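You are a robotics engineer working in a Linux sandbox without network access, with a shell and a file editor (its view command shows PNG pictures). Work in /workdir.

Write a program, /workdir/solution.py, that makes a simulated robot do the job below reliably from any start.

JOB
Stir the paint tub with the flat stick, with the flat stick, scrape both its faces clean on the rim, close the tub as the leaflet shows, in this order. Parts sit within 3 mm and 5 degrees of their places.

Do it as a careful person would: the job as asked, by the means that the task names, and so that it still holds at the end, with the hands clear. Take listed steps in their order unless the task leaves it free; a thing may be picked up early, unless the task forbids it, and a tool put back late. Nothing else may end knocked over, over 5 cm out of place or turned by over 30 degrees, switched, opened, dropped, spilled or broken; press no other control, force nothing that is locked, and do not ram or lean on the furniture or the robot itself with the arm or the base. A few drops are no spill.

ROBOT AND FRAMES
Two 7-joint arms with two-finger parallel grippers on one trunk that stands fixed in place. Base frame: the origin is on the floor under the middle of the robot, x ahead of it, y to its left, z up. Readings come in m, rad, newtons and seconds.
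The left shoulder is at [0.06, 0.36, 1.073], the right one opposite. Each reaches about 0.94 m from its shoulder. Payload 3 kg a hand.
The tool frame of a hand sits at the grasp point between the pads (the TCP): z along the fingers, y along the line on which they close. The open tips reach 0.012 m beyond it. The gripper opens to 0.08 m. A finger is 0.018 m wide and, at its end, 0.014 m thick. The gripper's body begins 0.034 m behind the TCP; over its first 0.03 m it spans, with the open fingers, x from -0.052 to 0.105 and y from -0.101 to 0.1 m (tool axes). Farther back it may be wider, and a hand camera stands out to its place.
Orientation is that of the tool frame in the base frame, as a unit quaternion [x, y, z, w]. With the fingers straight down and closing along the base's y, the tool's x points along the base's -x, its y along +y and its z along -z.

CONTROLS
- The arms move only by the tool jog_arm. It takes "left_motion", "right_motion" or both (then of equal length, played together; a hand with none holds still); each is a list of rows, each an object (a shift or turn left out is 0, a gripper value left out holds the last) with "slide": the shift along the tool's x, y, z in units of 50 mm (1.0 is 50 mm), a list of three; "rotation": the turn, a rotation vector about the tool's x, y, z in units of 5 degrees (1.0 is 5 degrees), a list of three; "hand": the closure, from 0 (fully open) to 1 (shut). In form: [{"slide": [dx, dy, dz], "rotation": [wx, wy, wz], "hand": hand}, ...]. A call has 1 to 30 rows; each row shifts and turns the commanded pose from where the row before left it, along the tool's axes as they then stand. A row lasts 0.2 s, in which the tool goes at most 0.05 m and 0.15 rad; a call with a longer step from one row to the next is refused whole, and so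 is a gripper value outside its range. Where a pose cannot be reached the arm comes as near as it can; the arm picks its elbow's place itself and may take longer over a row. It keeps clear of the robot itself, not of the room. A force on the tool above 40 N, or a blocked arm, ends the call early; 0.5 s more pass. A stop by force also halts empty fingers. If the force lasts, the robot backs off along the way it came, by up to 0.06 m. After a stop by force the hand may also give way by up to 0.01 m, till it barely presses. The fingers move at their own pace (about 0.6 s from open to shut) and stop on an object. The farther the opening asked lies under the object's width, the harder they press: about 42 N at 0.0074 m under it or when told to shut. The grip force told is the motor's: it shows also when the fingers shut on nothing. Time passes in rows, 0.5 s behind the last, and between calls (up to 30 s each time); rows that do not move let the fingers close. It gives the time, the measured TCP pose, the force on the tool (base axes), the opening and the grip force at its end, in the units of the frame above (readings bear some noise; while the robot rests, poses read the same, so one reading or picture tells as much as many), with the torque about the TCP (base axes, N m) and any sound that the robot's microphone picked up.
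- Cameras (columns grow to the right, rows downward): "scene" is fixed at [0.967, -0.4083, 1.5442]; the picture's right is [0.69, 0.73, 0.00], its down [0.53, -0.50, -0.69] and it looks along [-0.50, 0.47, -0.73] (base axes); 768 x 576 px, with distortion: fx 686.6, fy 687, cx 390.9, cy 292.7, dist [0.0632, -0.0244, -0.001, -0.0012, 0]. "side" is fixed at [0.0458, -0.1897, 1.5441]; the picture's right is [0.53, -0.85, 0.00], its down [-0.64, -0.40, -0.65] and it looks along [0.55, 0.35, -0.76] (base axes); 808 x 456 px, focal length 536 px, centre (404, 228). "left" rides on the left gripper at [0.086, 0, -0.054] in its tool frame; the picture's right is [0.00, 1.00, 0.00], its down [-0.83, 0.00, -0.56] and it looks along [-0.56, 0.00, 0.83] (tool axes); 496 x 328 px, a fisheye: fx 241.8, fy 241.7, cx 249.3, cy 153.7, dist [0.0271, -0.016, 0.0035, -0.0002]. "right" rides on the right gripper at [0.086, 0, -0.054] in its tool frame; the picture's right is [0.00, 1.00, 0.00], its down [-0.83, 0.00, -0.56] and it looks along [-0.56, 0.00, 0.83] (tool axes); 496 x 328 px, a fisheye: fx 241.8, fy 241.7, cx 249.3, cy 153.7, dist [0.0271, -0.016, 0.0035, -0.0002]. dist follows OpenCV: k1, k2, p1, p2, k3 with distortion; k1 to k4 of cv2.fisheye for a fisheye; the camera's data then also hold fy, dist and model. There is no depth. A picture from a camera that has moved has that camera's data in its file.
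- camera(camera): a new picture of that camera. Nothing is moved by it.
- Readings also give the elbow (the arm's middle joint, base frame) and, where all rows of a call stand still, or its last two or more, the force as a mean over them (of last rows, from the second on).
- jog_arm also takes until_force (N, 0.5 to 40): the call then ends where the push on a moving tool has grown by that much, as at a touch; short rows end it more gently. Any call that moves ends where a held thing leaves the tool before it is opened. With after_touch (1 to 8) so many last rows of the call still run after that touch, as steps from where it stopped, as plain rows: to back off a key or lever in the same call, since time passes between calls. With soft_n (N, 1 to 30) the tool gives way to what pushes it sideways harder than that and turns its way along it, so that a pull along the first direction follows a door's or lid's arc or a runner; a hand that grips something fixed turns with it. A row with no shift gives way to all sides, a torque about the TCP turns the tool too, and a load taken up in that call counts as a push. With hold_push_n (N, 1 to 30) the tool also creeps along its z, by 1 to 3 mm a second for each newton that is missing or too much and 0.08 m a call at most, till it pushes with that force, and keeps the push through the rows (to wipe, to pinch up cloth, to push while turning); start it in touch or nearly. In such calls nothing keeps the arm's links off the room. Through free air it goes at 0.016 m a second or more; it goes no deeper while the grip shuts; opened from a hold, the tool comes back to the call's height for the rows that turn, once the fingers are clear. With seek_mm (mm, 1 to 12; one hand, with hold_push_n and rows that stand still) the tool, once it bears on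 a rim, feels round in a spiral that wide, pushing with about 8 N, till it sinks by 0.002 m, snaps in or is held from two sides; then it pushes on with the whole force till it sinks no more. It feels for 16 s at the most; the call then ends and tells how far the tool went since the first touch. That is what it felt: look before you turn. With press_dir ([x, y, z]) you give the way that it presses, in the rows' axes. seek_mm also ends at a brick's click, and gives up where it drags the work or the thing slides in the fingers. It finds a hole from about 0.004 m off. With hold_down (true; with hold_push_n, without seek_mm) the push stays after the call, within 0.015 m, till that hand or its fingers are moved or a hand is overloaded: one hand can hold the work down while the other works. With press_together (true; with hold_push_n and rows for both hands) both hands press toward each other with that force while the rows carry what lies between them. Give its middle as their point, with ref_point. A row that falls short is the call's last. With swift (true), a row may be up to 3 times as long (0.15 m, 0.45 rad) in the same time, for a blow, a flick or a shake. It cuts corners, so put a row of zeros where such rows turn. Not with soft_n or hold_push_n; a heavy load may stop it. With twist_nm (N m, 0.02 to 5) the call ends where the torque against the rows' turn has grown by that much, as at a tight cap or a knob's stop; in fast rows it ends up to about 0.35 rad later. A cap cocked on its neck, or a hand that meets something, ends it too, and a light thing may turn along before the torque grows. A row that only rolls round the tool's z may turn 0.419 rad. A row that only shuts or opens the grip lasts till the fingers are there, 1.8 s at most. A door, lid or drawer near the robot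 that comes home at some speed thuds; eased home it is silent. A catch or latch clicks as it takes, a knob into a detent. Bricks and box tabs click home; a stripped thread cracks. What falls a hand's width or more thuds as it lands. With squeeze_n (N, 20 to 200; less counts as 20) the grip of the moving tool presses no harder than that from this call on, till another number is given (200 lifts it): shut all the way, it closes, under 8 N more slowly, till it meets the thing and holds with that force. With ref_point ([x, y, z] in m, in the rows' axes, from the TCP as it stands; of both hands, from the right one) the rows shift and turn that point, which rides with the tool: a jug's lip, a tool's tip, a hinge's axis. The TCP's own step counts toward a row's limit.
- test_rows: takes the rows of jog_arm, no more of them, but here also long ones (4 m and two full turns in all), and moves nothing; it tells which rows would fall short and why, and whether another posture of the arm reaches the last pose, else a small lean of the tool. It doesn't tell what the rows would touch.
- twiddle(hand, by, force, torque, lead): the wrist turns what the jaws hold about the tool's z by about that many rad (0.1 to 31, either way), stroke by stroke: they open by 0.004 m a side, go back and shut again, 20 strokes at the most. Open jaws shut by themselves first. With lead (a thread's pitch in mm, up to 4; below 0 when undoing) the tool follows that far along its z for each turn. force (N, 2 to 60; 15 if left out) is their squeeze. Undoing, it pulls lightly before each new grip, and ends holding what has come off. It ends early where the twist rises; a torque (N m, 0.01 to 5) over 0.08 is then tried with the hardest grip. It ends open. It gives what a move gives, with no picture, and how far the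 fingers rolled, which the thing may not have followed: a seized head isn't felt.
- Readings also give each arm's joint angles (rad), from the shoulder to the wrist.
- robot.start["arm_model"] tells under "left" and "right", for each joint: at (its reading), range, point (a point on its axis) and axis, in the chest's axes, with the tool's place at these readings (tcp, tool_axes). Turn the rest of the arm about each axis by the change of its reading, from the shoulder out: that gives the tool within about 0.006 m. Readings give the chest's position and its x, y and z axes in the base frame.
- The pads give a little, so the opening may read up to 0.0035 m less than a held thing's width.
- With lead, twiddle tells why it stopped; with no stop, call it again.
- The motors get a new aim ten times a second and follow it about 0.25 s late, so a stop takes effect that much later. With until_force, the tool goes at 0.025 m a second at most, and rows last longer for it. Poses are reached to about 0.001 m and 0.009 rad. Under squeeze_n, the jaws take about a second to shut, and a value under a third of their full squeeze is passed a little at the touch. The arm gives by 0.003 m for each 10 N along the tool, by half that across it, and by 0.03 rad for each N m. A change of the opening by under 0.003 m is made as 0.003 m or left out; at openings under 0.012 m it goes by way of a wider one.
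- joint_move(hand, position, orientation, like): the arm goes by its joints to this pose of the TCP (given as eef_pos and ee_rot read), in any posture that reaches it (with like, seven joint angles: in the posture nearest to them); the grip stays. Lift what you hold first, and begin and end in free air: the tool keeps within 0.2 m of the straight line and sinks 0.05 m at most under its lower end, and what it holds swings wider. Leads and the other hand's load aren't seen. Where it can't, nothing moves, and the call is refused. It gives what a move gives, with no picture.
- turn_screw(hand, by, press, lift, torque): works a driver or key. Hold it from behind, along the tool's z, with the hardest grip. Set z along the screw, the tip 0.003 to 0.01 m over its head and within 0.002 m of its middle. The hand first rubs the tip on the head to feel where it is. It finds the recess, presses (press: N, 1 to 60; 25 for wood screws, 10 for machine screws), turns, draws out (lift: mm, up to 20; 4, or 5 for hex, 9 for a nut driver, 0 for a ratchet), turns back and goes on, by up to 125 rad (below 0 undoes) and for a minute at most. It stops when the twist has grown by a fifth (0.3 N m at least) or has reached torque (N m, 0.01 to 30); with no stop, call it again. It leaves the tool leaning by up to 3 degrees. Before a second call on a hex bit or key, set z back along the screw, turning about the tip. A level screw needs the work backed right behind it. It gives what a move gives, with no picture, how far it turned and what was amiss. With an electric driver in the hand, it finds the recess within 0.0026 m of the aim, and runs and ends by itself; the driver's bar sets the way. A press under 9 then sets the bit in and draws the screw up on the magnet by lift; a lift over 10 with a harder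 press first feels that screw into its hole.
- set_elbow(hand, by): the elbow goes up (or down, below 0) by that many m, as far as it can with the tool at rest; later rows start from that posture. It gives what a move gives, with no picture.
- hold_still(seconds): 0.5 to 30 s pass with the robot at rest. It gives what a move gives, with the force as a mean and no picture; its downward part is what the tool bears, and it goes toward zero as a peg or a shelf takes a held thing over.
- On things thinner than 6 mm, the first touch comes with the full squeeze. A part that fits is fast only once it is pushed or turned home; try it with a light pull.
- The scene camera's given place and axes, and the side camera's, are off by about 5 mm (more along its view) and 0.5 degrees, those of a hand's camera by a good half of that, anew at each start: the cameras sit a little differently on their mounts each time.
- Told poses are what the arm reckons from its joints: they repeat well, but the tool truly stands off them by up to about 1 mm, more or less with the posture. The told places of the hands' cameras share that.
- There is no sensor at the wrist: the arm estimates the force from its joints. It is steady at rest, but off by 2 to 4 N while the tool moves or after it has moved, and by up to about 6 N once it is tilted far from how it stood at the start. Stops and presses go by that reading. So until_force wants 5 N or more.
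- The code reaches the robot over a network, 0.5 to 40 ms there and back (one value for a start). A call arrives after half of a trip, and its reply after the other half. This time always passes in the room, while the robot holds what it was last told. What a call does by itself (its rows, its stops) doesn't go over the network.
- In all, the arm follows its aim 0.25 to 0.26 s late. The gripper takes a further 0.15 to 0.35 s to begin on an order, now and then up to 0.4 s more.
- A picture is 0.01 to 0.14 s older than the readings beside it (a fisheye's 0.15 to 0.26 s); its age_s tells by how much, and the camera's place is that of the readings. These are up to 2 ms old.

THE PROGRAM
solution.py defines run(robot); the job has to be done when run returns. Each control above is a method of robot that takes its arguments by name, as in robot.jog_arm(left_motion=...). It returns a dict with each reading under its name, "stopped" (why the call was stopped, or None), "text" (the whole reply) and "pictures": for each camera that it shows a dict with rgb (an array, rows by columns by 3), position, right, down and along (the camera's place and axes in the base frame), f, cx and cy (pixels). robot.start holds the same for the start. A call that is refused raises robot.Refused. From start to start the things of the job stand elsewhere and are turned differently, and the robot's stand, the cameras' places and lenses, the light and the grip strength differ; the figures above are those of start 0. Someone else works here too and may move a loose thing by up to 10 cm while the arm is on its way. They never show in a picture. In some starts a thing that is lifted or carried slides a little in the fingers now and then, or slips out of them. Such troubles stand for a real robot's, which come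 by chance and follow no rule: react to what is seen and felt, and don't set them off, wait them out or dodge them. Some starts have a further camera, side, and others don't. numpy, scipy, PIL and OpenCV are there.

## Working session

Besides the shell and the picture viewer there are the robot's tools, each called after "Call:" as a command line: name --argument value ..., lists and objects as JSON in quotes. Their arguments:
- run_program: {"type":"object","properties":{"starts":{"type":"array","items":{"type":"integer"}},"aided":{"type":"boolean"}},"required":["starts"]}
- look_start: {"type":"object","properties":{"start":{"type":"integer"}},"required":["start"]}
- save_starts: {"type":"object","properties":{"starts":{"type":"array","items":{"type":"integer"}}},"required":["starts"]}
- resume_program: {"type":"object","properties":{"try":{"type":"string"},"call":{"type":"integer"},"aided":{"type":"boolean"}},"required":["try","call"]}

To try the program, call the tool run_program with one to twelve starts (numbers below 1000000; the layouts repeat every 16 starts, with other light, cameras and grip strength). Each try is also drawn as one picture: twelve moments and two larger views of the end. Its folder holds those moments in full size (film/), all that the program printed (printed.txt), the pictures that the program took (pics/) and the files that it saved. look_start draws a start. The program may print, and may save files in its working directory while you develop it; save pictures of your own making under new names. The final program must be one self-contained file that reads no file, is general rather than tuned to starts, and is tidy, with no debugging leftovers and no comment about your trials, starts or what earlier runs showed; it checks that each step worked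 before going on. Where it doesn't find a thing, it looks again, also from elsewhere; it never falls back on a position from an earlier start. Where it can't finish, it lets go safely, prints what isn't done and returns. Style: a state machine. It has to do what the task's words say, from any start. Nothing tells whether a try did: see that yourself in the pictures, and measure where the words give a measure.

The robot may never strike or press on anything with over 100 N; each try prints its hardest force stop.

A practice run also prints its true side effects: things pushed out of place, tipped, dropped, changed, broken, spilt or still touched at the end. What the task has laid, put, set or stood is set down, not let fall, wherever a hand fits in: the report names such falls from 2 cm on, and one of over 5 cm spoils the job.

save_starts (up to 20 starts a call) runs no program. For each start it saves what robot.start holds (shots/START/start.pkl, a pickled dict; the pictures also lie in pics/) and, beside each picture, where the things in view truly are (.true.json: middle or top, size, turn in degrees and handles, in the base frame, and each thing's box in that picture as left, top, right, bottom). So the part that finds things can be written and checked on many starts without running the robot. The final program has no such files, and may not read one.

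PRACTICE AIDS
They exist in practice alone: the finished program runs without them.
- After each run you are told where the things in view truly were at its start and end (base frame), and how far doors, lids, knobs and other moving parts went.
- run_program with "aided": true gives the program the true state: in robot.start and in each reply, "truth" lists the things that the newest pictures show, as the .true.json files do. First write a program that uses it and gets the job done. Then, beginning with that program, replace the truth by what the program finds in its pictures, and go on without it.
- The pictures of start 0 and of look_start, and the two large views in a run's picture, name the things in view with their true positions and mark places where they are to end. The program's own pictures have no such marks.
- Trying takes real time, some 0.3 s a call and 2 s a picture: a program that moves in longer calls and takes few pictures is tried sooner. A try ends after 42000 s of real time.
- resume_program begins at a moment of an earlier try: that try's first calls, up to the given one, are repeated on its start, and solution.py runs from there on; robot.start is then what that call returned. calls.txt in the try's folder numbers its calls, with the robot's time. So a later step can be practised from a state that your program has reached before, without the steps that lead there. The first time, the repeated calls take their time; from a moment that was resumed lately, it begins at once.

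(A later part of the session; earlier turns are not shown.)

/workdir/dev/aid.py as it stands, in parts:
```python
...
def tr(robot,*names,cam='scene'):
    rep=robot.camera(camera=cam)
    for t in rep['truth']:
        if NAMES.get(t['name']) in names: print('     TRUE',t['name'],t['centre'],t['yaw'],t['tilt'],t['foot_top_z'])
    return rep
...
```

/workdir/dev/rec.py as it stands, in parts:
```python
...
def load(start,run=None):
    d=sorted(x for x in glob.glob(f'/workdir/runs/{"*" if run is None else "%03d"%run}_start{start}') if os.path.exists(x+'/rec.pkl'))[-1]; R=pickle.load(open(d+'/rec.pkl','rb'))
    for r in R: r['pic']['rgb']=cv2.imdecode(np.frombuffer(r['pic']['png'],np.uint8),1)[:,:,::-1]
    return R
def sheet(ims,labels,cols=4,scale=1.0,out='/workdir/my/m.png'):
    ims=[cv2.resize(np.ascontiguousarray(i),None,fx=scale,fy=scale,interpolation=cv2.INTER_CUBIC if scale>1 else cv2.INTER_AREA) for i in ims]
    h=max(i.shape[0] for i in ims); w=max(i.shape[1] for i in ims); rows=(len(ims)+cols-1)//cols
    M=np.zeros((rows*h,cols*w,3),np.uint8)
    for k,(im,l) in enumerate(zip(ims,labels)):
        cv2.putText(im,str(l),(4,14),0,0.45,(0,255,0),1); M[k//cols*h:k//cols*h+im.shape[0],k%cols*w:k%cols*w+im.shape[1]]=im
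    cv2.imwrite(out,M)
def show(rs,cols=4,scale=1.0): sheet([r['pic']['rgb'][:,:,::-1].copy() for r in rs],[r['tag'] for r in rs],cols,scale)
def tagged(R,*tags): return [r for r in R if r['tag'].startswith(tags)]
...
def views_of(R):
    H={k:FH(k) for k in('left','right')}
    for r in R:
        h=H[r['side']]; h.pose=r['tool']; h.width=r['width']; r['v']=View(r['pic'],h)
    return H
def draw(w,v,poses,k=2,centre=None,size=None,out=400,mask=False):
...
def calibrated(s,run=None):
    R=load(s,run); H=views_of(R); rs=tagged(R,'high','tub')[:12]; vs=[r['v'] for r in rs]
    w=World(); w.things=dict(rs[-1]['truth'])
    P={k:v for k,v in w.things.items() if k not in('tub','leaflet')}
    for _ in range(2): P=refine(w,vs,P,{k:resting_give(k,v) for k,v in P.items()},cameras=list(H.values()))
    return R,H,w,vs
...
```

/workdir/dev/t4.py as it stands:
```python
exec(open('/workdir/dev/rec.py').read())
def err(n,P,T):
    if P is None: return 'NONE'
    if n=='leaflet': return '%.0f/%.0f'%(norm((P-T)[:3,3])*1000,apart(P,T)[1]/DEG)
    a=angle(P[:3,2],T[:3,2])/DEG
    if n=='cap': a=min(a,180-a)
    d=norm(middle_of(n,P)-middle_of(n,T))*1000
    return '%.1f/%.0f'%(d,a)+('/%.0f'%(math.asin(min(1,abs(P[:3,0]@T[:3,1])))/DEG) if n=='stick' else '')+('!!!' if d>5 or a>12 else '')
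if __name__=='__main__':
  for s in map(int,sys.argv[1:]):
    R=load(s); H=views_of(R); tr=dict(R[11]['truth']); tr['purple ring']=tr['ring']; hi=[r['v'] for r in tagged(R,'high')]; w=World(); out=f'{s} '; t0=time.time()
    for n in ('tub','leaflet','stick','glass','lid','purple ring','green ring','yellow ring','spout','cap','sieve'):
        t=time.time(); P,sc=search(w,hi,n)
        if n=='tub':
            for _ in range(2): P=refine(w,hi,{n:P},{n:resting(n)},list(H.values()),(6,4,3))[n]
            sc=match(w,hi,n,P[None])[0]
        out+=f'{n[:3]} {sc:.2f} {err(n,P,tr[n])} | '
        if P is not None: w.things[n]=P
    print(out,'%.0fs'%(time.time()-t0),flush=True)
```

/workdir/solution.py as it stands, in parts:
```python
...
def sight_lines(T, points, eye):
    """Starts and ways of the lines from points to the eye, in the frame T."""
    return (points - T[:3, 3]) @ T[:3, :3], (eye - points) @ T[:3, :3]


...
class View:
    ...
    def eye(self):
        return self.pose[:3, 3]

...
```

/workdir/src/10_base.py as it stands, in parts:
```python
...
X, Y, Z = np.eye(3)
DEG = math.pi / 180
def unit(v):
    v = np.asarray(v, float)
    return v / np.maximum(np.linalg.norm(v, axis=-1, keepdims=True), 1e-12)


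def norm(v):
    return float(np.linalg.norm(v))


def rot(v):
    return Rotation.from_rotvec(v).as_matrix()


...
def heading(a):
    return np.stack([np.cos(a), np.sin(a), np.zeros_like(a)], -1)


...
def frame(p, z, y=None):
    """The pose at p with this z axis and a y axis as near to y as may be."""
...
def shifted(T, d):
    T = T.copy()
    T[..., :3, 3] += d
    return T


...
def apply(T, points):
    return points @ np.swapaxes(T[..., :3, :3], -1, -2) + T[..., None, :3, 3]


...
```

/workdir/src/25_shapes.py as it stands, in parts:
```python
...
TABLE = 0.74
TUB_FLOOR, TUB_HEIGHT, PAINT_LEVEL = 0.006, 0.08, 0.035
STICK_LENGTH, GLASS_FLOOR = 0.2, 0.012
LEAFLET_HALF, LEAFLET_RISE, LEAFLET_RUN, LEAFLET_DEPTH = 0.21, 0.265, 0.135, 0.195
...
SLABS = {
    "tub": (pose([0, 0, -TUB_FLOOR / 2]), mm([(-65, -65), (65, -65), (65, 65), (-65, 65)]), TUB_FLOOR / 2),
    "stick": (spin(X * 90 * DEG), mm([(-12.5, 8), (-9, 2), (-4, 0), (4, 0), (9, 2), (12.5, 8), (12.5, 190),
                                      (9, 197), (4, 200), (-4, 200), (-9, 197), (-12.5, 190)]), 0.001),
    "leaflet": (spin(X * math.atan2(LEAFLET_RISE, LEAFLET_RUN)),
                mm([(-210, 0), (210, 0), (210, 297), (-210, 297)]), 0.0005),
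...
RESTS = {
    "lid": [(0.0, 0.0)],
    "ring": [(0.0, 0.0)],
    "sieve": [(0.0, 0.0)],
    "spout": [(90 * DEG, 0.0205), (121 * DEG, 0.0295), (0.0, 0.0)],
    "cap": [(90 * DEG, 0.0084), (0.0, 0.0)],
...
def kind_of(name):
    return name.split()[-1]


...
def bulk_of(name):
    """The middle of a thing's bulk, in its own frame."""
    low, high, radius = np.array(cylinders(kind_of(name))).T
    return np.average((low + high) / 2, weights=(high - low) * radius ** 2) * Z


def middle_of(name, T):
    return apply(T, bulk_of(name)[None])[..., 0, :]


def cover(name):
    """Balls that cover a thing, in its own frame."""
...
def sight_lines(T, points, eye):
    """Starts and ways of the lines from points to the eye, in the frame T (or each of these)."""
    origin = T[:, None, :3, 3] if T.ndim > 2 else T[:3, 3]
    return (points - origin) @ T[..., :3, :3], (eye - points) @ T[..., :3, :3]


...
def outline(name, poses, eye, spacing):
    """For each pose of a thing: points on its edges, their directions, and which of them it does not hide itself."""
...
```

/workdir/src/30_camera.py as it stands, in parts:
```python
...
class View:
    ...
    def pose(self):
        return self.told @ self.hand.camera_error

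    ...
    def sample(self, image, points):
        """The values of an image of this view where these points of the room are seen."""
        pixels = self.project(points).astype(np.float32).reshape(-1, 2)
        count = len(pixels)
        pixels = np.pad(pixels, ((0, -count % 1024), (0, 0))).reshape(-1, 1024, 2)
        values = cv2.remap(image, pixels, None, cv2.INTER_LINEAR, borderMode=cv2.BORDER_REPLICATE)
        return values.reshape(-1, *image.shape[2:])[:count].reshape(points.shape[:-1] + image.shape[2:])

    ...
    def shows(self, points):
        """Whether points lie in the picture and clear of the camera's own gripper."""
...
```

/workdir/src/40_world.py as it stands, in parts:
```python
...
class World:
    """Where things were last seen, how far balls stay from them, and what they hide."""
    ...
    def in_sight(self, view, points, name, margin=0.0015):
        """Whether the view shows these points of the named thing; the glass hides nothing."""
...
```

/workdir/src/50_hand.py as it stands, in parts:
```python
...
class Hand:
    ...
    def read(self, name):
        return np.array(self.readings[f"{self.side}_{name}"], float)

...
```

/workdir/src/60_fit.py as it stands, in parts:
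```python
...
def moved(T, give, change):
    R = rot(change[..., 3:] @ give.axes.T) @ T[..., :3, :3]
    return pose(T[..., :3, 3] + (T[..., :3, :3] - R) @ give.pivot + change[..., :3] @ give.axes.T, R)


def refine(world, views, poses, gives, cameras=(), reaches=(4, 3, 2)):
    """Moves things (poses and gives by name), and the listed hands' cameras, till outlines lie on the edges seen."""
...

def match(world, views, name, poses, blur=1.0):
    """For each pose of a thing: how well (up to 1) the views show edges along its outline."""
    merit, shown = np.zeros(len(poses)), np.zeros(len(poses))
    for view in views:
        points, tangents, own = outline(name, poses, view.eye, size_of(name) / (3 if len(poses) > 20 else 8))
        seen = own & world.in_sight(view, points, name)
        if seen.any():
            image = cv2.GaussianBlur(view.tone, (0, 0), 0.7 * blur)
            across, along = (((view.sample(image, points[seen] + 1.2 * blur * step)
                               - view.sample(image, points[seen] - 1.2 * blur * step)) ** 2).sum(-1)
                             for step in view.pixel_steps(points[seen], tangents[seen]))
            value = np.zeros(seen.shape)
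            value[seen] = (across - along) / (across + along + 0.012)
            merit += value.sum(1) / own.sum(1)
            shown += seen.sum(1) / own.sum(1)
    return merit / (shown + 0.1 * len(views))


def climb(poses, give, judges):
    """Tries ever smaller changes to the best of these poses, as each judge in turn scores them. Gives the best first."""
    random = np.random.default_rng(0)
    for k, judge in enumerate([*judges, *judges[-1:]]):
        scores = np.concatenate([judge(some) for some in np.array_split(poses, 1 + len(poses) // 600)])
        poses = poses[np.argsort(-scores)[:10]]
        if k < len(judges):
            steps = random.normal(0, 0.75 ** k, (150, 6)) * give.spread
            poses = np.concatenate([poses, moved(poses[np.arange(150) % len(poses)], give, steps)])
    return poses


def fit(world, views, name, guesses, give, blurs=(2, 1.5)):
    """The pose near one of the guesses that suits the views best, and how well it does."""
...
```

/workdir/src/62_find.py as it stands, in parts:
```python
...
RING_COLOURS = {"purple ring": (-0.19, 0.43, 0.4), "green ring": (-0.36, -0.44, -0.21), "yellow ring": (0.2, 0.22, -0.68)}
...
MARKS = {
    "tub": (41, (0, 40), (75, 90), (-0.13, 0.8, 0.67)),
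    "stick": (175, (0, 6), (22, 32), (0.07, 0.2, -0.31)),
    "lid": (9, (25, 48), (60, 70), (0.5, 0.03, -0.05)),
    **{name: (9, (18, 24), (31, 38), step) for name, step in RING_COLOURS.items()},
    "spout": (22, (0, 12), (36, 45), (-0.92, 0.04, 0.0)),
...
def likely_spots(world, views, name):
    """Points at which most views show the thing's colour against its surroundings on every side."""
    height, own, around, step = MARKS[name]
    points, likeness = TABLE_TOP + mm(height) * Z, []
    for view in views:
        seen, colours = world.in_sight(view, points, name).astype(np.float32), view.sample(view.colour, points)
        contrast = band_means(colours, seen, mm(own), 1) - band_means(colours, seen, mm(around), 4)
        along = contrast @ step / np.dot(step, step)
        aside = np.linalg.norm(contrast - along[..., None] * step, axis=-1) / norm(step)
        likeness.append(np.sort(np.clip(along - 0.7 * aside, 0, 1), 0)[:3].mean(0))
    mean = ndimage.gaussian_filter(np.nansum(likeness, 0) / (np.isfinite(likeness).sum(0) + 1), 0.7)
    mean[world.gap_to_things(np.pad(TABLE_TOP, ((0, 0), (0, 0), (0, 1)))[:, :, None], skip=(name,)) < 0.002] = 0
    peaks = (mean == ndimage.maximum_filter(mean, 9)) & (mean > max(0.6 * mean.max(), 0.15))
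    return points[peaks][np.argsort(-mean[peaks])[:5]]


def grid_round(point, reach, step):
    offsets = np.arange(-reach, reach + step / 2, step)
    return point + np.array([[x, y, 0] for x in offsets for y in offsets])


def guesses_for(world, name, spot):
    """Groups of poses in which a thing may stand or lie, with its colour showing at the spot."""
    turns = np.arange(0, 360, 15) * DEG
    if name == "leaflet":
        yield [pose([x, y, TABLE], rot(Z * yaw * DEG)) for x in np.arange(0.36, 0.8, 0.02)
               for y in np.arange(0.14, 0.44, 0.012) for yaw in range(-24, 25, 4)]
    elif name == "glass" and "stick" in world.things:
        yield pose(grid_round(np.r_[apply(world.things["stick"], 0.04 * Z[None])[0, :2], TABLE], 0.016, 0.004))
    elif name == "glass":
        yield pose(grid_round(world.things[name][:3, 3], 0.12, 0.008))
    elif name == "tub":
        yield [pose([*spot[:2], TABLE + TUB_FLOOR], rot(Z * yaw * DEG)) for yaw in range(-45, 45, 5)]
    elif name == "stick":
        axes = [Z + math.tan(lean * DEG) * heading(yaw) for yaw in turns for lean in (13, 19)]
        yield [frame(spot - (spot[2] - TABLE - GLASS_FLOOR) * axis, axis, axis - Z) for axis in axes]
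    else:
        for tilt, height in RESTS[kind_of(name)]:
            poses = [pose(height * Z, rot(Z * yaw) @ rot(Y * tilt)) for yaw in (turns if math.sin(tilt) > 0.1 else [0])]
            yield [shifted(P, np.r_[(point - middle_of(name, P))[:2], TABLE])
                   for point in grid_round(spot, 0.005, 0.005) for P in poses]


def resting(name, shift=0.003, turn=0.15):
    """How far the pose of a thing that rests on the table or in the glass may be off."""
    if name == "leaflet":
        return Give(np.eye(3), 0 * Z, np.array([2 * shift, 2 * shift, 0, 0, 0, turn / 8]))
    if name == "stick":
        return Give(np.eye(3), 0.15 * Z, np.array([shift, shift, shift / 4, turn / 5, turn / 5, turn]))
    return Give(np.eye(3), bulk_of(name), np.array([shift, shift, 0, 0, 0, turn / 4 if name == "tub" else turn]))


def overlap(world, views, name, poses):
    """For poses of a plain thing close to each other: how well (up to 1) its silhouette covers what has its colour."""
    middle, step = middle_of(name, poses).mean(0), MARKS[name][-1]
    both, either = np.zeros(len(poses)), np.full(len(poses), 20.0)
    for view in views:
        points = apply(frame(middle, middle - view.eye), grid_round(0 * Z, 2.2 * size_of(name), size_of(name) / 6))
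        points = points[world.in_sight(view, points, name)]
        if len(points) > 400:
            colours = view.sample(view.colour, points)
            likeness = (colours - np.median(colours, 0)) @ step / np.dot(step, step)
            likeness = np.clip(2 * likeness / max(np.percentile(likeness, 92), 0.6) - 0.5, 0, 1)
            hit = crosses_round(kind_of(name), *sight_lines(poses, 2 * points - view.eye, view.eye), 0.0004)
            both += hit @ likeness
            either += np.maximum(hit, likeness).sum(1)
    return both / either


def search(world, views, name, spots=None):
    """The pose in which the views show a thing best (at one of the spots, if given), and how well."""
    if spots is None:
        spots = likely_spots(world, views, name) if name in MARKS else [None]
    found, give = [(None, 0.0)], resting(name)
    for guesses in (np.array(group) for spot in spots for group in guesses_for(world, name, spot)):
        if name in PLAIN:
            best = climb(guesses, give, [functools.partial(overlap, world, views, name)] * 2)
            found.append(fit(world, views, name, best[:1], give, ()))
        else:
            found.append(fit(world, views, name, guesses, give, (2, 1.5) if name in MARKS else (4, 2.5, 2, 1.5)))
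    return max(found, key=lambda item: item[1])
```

View /workdir/my/m.png

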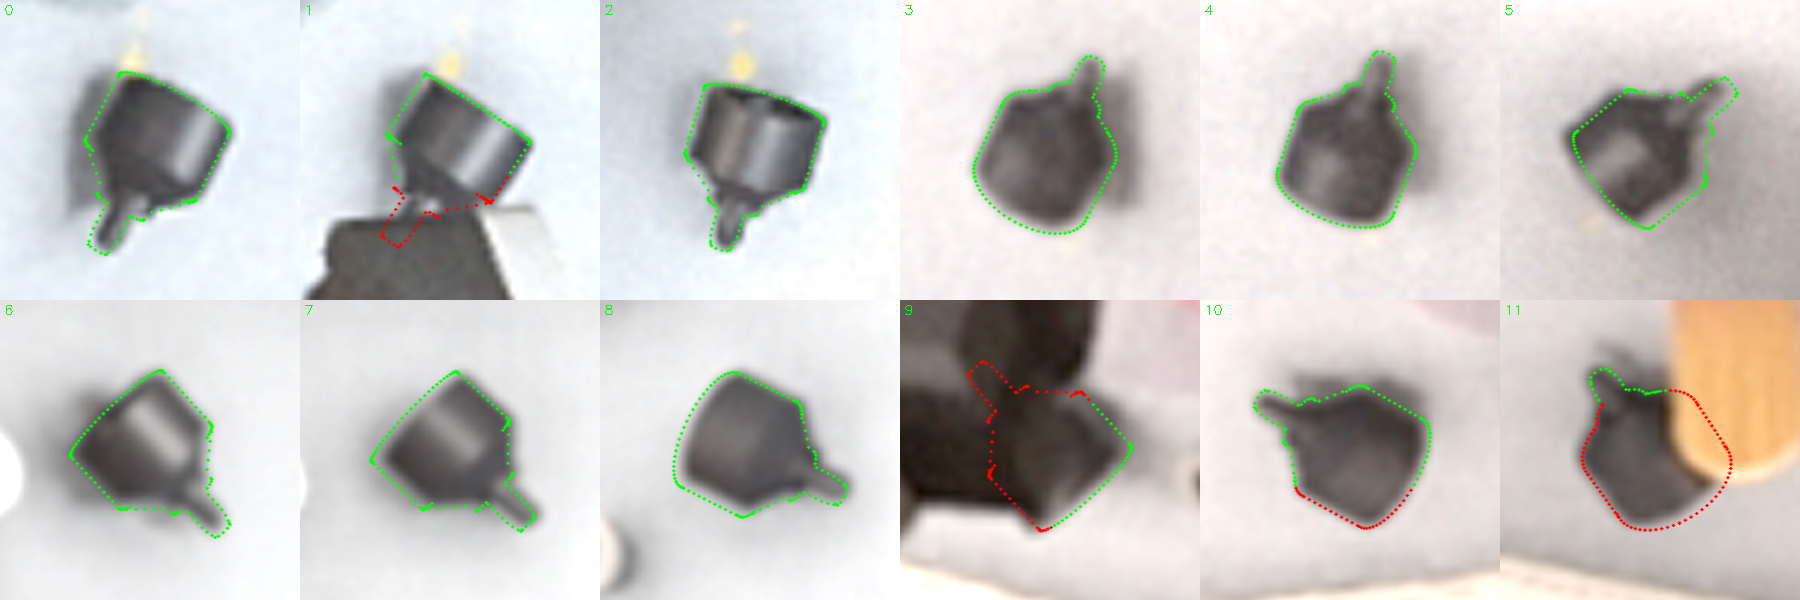

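```bash
cd /workdir && cat > /tmp/b.py <<'E'
exec(open('/workdir/dev/t4.py').read().split("if __name__")[0])
ims=[];lab=[]
for s in (17,18,20,21,22):
    R,H,w,vs=calibrated(s); T=w.things['tub']
    r=tagged(R,'paint')[0]; ims.append(draw(w,r['v'],{},centre=T[:3,3]+0.035*Z,size=0.07,out=300)); lab.append(f'{s} paint')
    for n in ('lid','ring','sieve','spout'):
        r=tagged(R,'held '+n)[-2]; P=r['tool']@r['in_hand']; w2=World(); w2.things={n:P}
        ims.append(draw(w2,r['v'],{n:P},centre=middle_of(n,P),size=0.075 if n=='lid' else 0.055,out=300)); lab.append(f'{s} {n}')
    r=tagged(R,'again stick')[-1]; P=r['truth']['stick']; ims.append(draw(w,r['v'],{'stick':P},centre=apply(P,0.15*Z[None])[0],size=0.08,out=300)); lab.append('again')
sheet(ims,lab,cols=6)
E
python3 /tmp/b.py
```

```text
(no output)
```

View /workdir/my/m.png

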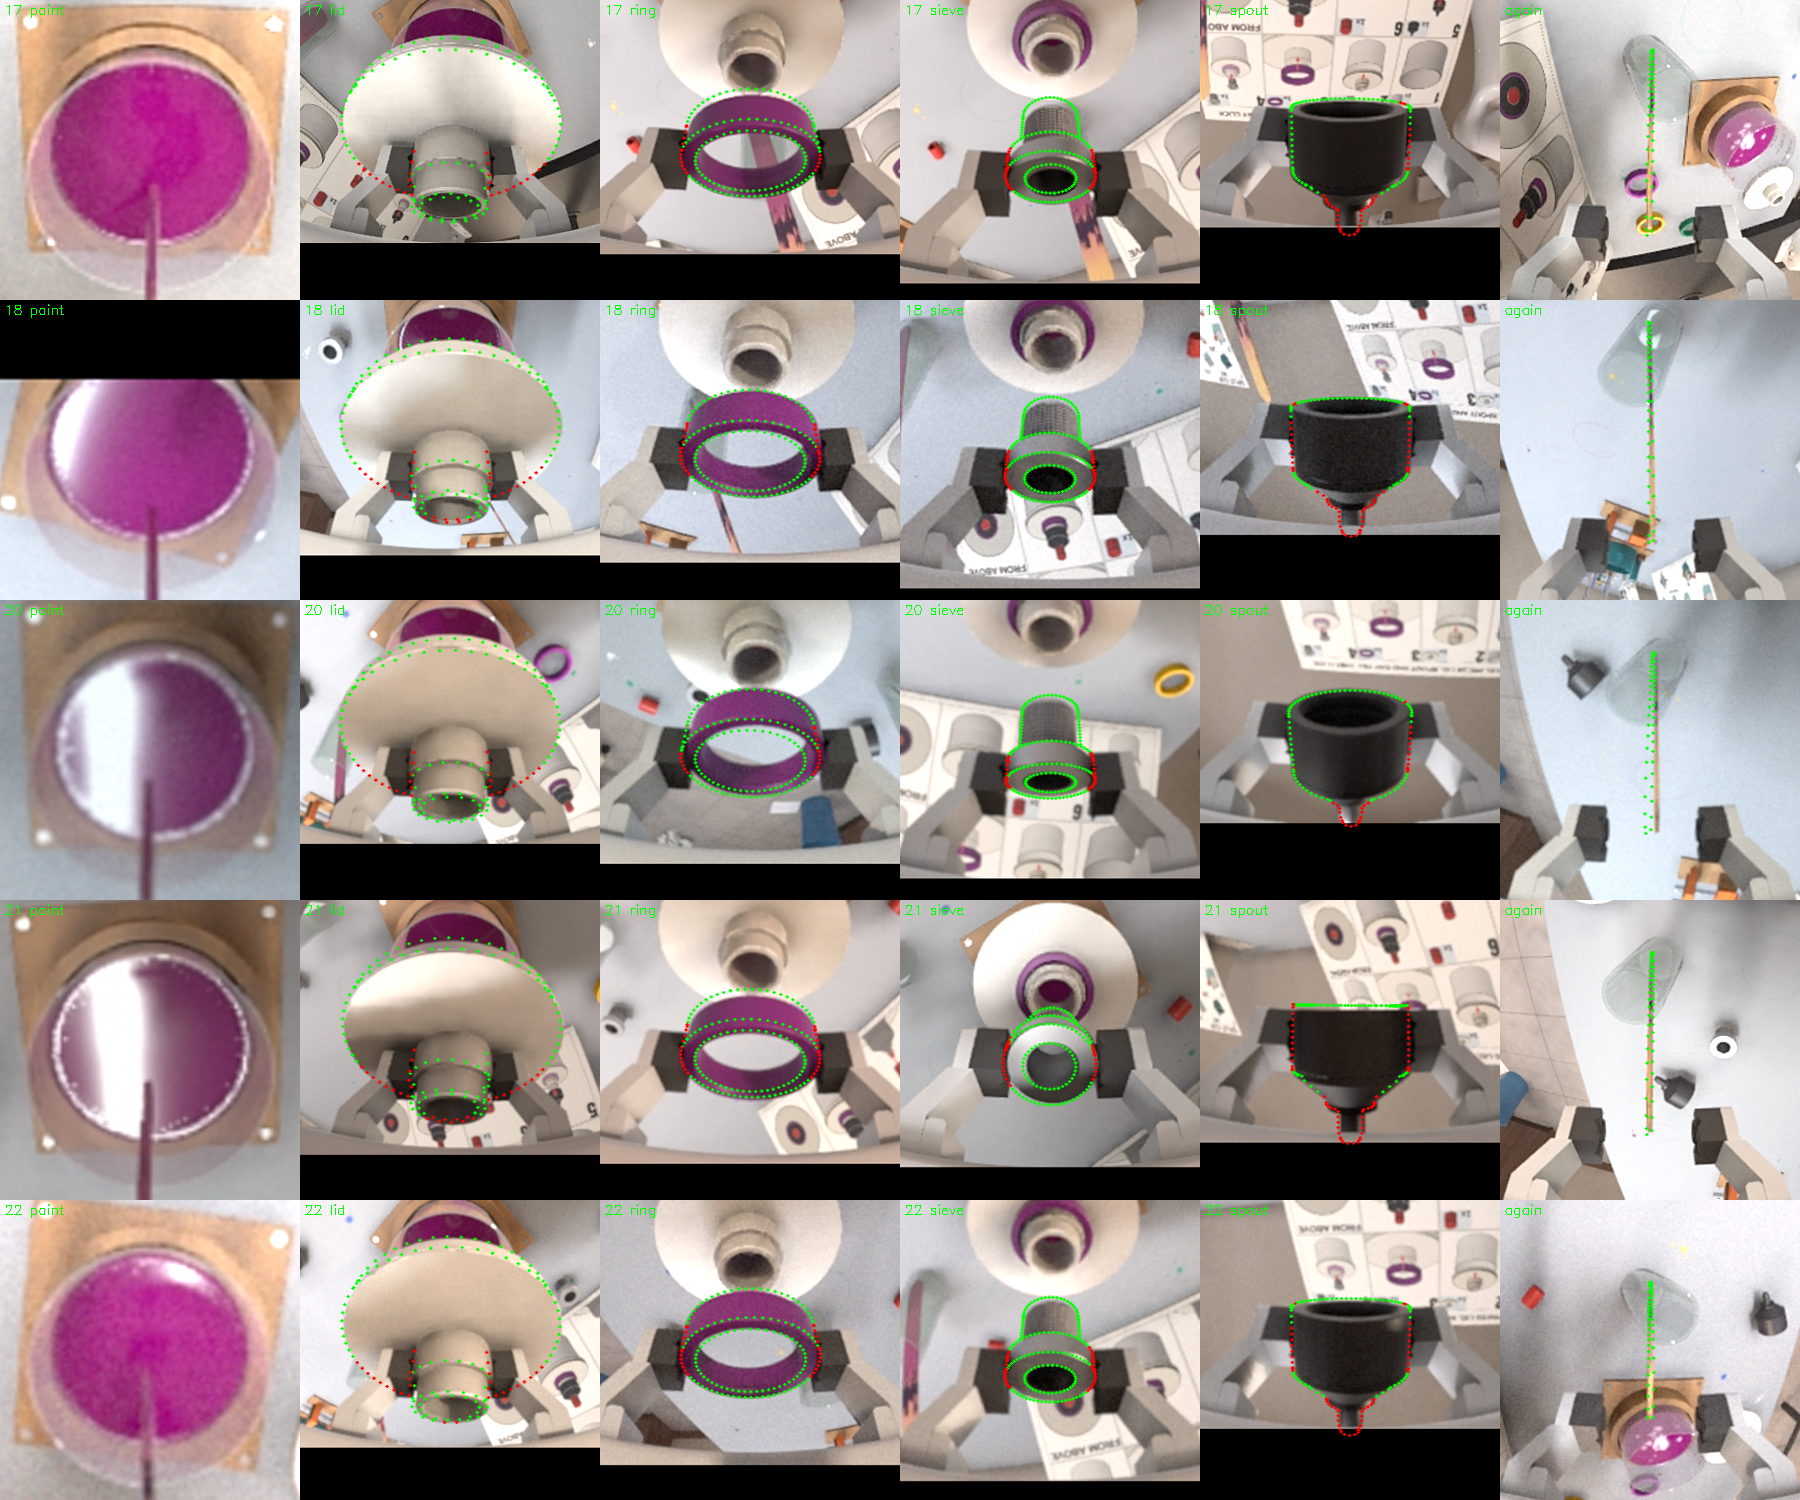

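```bash
cd /workdir && python3 - <<'E'
s=open('src/60_fit.py').read()
s=s.replace('''def match(world, views, name, poses, blur=1.0):
    """For each pose of a thing: how well (up to 1) the views show edges along its outline."""
    merit, shown = np.zeros(len(poses)), np.zeros(len(poses))
    for view in views:
''','''def match(world, views, name, poses, blur=0.0):
    """For each pose of a thing: how well (up to 1) the views show edges along its outline, give or take blur (m)."""
    merit, shown = np.zeros(len(poses)), np.zeros(len(poses))
    for view in views:
        pixels = max(blur * view.focal[0] / norm(middle_of(name, poses).mean(0) - view.eye), 1)
''')
s=s.replace('''0.7 * blur)''','''0.7 * pixels)''').replace('1.2 * blur * step','1.2 * pixels * step')
a=s.index('def climb(')
s=s[:a]+'''def fit(world, views, name, guesses, give, blurs=(0.003, 0.002), leaders=3):
    """The pose near one of the guesses that suits the views best, and how well it does."""
    random, poses = np.random.default_rng(0), np.array(guesses)
    for blur in blurs:
        scores = np.concatenate([match(world, views, name, some, blur) for some in np.array_split(poses, 1 + len(poses) // 600)])
        poses = poses[np.argsort(-scores)[:leaders]]
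        tries = moved(poses[:, None], give, random.normal(0, blur / blurs[0], (len(poses), 160 // len(poses), 6)) * give.spread)
        tries[:, 0] = poses
        scores = match(world, views, name, tries.reshape(-1, 4, 4), blur).reshape(tries.shape[:2])
        poses = tries[np.arange(len(poses)), scores.argmax(1)]
    poses = np.array([refine(world, views, {name: T}, {name: give})[name] for T in poses])
    scores = match(world, views, name, poses)
    return poses[scores.argmax()], scores.max()


'''
open('src/60_fit.py','w').write(s)

s=open('src/25_shapes.py').read()
s=s.replace('''    origin = T[:, None, :3, 3] if T.ndim > 2 else T[:3, 3]
    return (points - origin) @ T[..., :3, :3], (eye - points) @ T[..., :3, :3]''','''    return (points - T[:3, 3]) @ T[:3, :3], (eye - points) @ T[:3, :3]''')
s=s.replace('''in the frame T (or each of these)."""''','''in the frame T."""''')
s=s.replace('''    """The middle of a thing's bulk, in its own frame."""
''','''    """The middle of a thing's bulk, in its own frame."""
    if name == "leaflet":
        return np.array([0, LEAFLET_RUN, LEAFLET_RISE]) / 2
''')
open('src/25_shapes.py','w').write(s)

s=open('src/62_find.py').read()
a=s.index('def guesses_for'); b=s.index('def resting')
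s=s[:a]+'''def guesses_for(world, name, spot):
    """Groups of poses in which a thing may stand or lie, with its colour showing at the spot."""
    turns = np.arange(0, 360, 15) * DEG
    if name == "leaflet":
        yield [pose([x, y, TABLE], rot(Z * yaw * DEG)) for x in np.arange(0.36, 0.8, 0.02)
               for y in np.arange(0.14, 0.44, 0.012) for yaw in range(-24, 25, 4)]
    elif name == "glass" and "stick" in world.things:
        yield pose(grid_round(np.r_[apply(world.things["stick"], 0.04 * Z[None])[0, :2], TABLE], 0.016, 0.004))
    elif name == "glass":
        yield pose(grid_round(world.things[name][:3, 3], 0.12, 0.008))
    elif name == "tub":
        yield [pose([*spot[:2], TABLE + TUB_FLOOR], rot(Z * yaw * DEG)) for yaw in range(-45, 45, 5)]
    elif name == "stick":
        axes = [Z + math.tan(lean * DEG) * heading(yaw) for yaw in turns for lean in (13, 19)]
        yield [frame(spot - (spot[2] - TABLE - GLASS_FLOOR) * axis, axis, axis - Z) for axis in axes]
    else:
        for tilt, height in RESTS[kind_of(name)]:
            for yaw in turns if math.sin(tilt) > 0.1 else [0]:
                P = pose(height * Z, rot(Z * yaw) @ rot(Y * tilt))
                yield [shifted(P, np.r_[(point - middle_of(name, P))[:2], TABLE]) for point in grid_round(spot, 0.006, 0.003)]


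'''+s[b:]
a=s.index('def overlap(')
s=s[:a]+'''def search(world, views, name, spots=None):
    """The pose in which the views show a thing best (at one of the spots, if given), and how well."""
    if spots is None:
        spots = likely_spots(world, views, name) if name in MARKS else [None]
    groups = [np.array(group) for spot in spots for group in guesses_for(world, name, spot)]
    if not groups:
        return None, 0.0
    if name not in MARKS:
        return fit(world, views, name, groups[0], resting(name), (0.007, 0.004, 0.003), 8)
    if kind_of(name) not in RESTS:
        return fit(world, views, name, np.concatenate(groups), resting(name), leaders=8)
    groups = np.array(groups)
    scores = np.concatenate([match(world, views, name, some.reshape(-1, 4, 4), 0.002)
                             for some in np.array_split(groups, len(spots))])
    best = groups[np.arange(len(groups)), scores.reshape(len(groups), -1).argmax(1)]
    return fit(world, views, name, best, resting(name, 0.002), (0.002,), 8)


def ring_in_leaflet(world, views):
    """The name of the ring whose colour the leaflet's drawings show."""
    plane, corners, _ = SLABS["leaflet"]
    sheet = np.array([[x, y, 0] for x in np.linspace(*corners[:2, 0], 140) for y in np.linspace(*corners[1:3, 1], 100)])
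    points, tints = apply(world.things["leaflet"] @ plane, sheet), [np.zeros((1, 2))]
    for view in views:
        tint = view.sample(view.colour, points)[world.in_sight(view, points, "leaflet", 0.006), 1:]
        if len(tint) > 500:
            tints.append(tint - np.median(tint, 0))
    tints = np.vstack(tints)
    return max(RING_COLOURS, key=lambda name: (
        (unit(tints) @ unit(RING_COLOURS[name][1:]) > 0.96) & (np.linalg.norm(tints, axis=1) > 0.35)).sum())


def hollowness(view, P):
    """How much darker than its rim the middle of the cap's foot looks, if the cap lies at P; 0 if that is not in view."""
    if unit(view.eye - P[:3, 3]) @ P[:3, 2] > -0.35:
        return 0.0
    circle = heading(np.arange(0, 360, 15) * DEG)
    rim, middle = (view.sample(view.colour, apply(P, np.vstack([r * circle for r in radii])))[:, 0]
                   for radii in ([0.0068], [0.0015, 0.003]))
    return float(np.median(rim) - np.percentile(middle, 30))


def pale_share(world, view):
    """The share of the paint's surface that pale spots cover. Glare, being a long band, does not count."""
    middle = world.things["tub"][:3, 3] + PAINT_LEVEL * Z
    points = grid_round(middle, 0.045, 0.001).reshape(91, 91, 3)
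    pale = -view.sample(view.colour, points)[..., 1]
    lines = [np.ones((31, 1)), np.ones((1, 31)), np.eye(23), np.eye(23)[::-1]]
    spots = pale - np.max([ndimage.grey_opening(pale, footprint=line) for line in lines], 0) > 0.35
    seen = (np.linalg.norm(points - middle, axis=-1) < 0.034) & world.in_sight(view, points, "tub", 0.003)
    return spots[seen].sum() / (seen.sum() + 100)


def wet_share(view, S):
    """The share of the stick's lower part, on the side that the view shows, that has the wet paint's bluish red."""
    points = apply(S, np.array([[x, 0, z] for x in np.linspace(-0.007, 0.007, 5) for z in np.arange(0.008, 0.078, 0.002)]))
    _, redness, blueness = view.sample(view.colour, points[view.shows(points)]).T
    return float(np.mean(blueness > 0.66 * redness))


'''
s=s.replace("0, 1), 0)[:3].mean(0))","0, 1), 0)[:2].mean(0))")
open('src/62_find.py','w').write(s)
E
cat > /tmp/a.py <<'E'
exec(open('/workdir/dev/t4.py').read().split("if __name__")[0])
for s in map(int,sys.argv[1:]):
    R=load(s); H=views_of(R); tr=dict(R[11]['truth']); tr['purple ring']=tr['ring']; vs=[r['v'] for r in R[:12]]; hi=vs[:6]; w=World(); out=f'{s} '; t0=time.time(); cams=list(H.values())
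    for n in ('tub','leaflet','stick','glass'):
        P,sc=search(w,hi,n)
        if n=='tub': P=refine(w,hi,{n:P},{n:resting(n,0.01)},cams,(7,5,3))[n]
        w.things[n]=P; out+=f'{n[:3]} {sc:.2f} {err(n,P,tr[n])[:4]} '
    w.things.update(refine(w,vs,{'tub':w.things['tub']},{'tub':resting('tub',0.01)},cams,(8,6,4,3,2))); out+='|| '
    sc={}
    for n in ('leaflet','stick','glass','lid','purple ring','green ring','yellow ring','spout','cap','sieve'):
        w.things[n],sc[n]=search(w,vs,n)
    w.things.update(refine(w,vs,w.things,{n:resting(n) for n in w.things},cams,(3,2,2)))
    for n,P in w.things.items(): out+=f'{n[:3]} {match(w,vs,n,P[None])[0]:.2f} {err(n,P,tr[n])}|'
    print(out,ring_in_leaflet(w,vs)[:3],'%.2f'%pale_share(w,vs[1]),'%.0fs'%(time.time()-t0),flush=True)
E
(python3 /tmp/a.py 32 33 34 35 36 37 38 39 > /tmp/o1 2>&1 &  python3 /tmp/a.py 40 41 42 43 44 45 46 47 > /tmp/o2 2>&1; wait); cat /tmp/o1 /tmp/o2
```

```text
Traceback (most recent call last):
  File "/tmp/a.py", line 5, in <module>
    P,sc=search(w,hi,n)
         ~~~~~~^^^^^^^^
  File "/workdir/src/62_find.py", line 95, in search
    return fit(world, views, name, np.concatenate(groups), resting(name), leaders=8)
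  File "/workdir/src/60_fit.py", line 101, in fit
    tries = moved(poses[:, None], give, random.normal(0, blur / blurs[0], (len(poses), 160 // len(poses), 6)) * give.spread)
  File "/workdir/src/60_fit.py", line 34, in moved
    R = rot(change[..., 3:] @ give.axes.T) @ T[..., :3, :3]
        ~~~^^^^^^^^^^^^^^^^^^^^^^^^^^^^^^^
  File "/workdir/src/10_base.py", line 29, in rot
    return Rotation.from_rotvec(v).as_matrix()
           ~~~~~~~~~~~~~~~~~~~~^^^
  File "scipy/spatial/transform/_rotation.pyx", line 1280, in scipy.spatial.transform._rotation.Rotation.from_rotvec
ValueError: Expected `rot_vec` to have shape (3,) or (N, 3), got (8, 20, 3)
Traceback (most recent call last):
  File "/tmp/a.py", line 5, in <module>
    P,sc=search(w,hi,n)
         ~~~~~~^^^^^^^^
  File "/workdir/src/62_find.py", line 95, in search
    return fit(world, views, name, np.concatenate(groups), resting(name), leaders=8)
  File "/workdir/src/60_fit.py", line 101, in fit
    tries = moved(poses[:, None], give, random.normal(0, blur / blurs[0], (len(poses), 160 // len(poses), 6)) * give.spread)
  File "/workdir/src/60_fit.py", line 34, in moved
    R = rot(change[..., 3:] @ give.axes.T) @ T[..., :3, :3]
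        ~~~^^^^^^^^^^^^^^^^^^^^^^^^^^^^^^^
  File "/workdir/src/10_base.py", line 29, in rot
    return Rotation.from_rotvec(v).as_matrix()
           ~~~~~~~~~~~~~~~~~~~~^^^
  File "scipy/spatial/transform/_rotation.pyx", line 1280, in scipy.spatial.transform._rotation.Rotation.from_rotvec
ValueError: Expected `rot_vec` to have shape (3,) or (N, 3), got (8, 20, 3)
```

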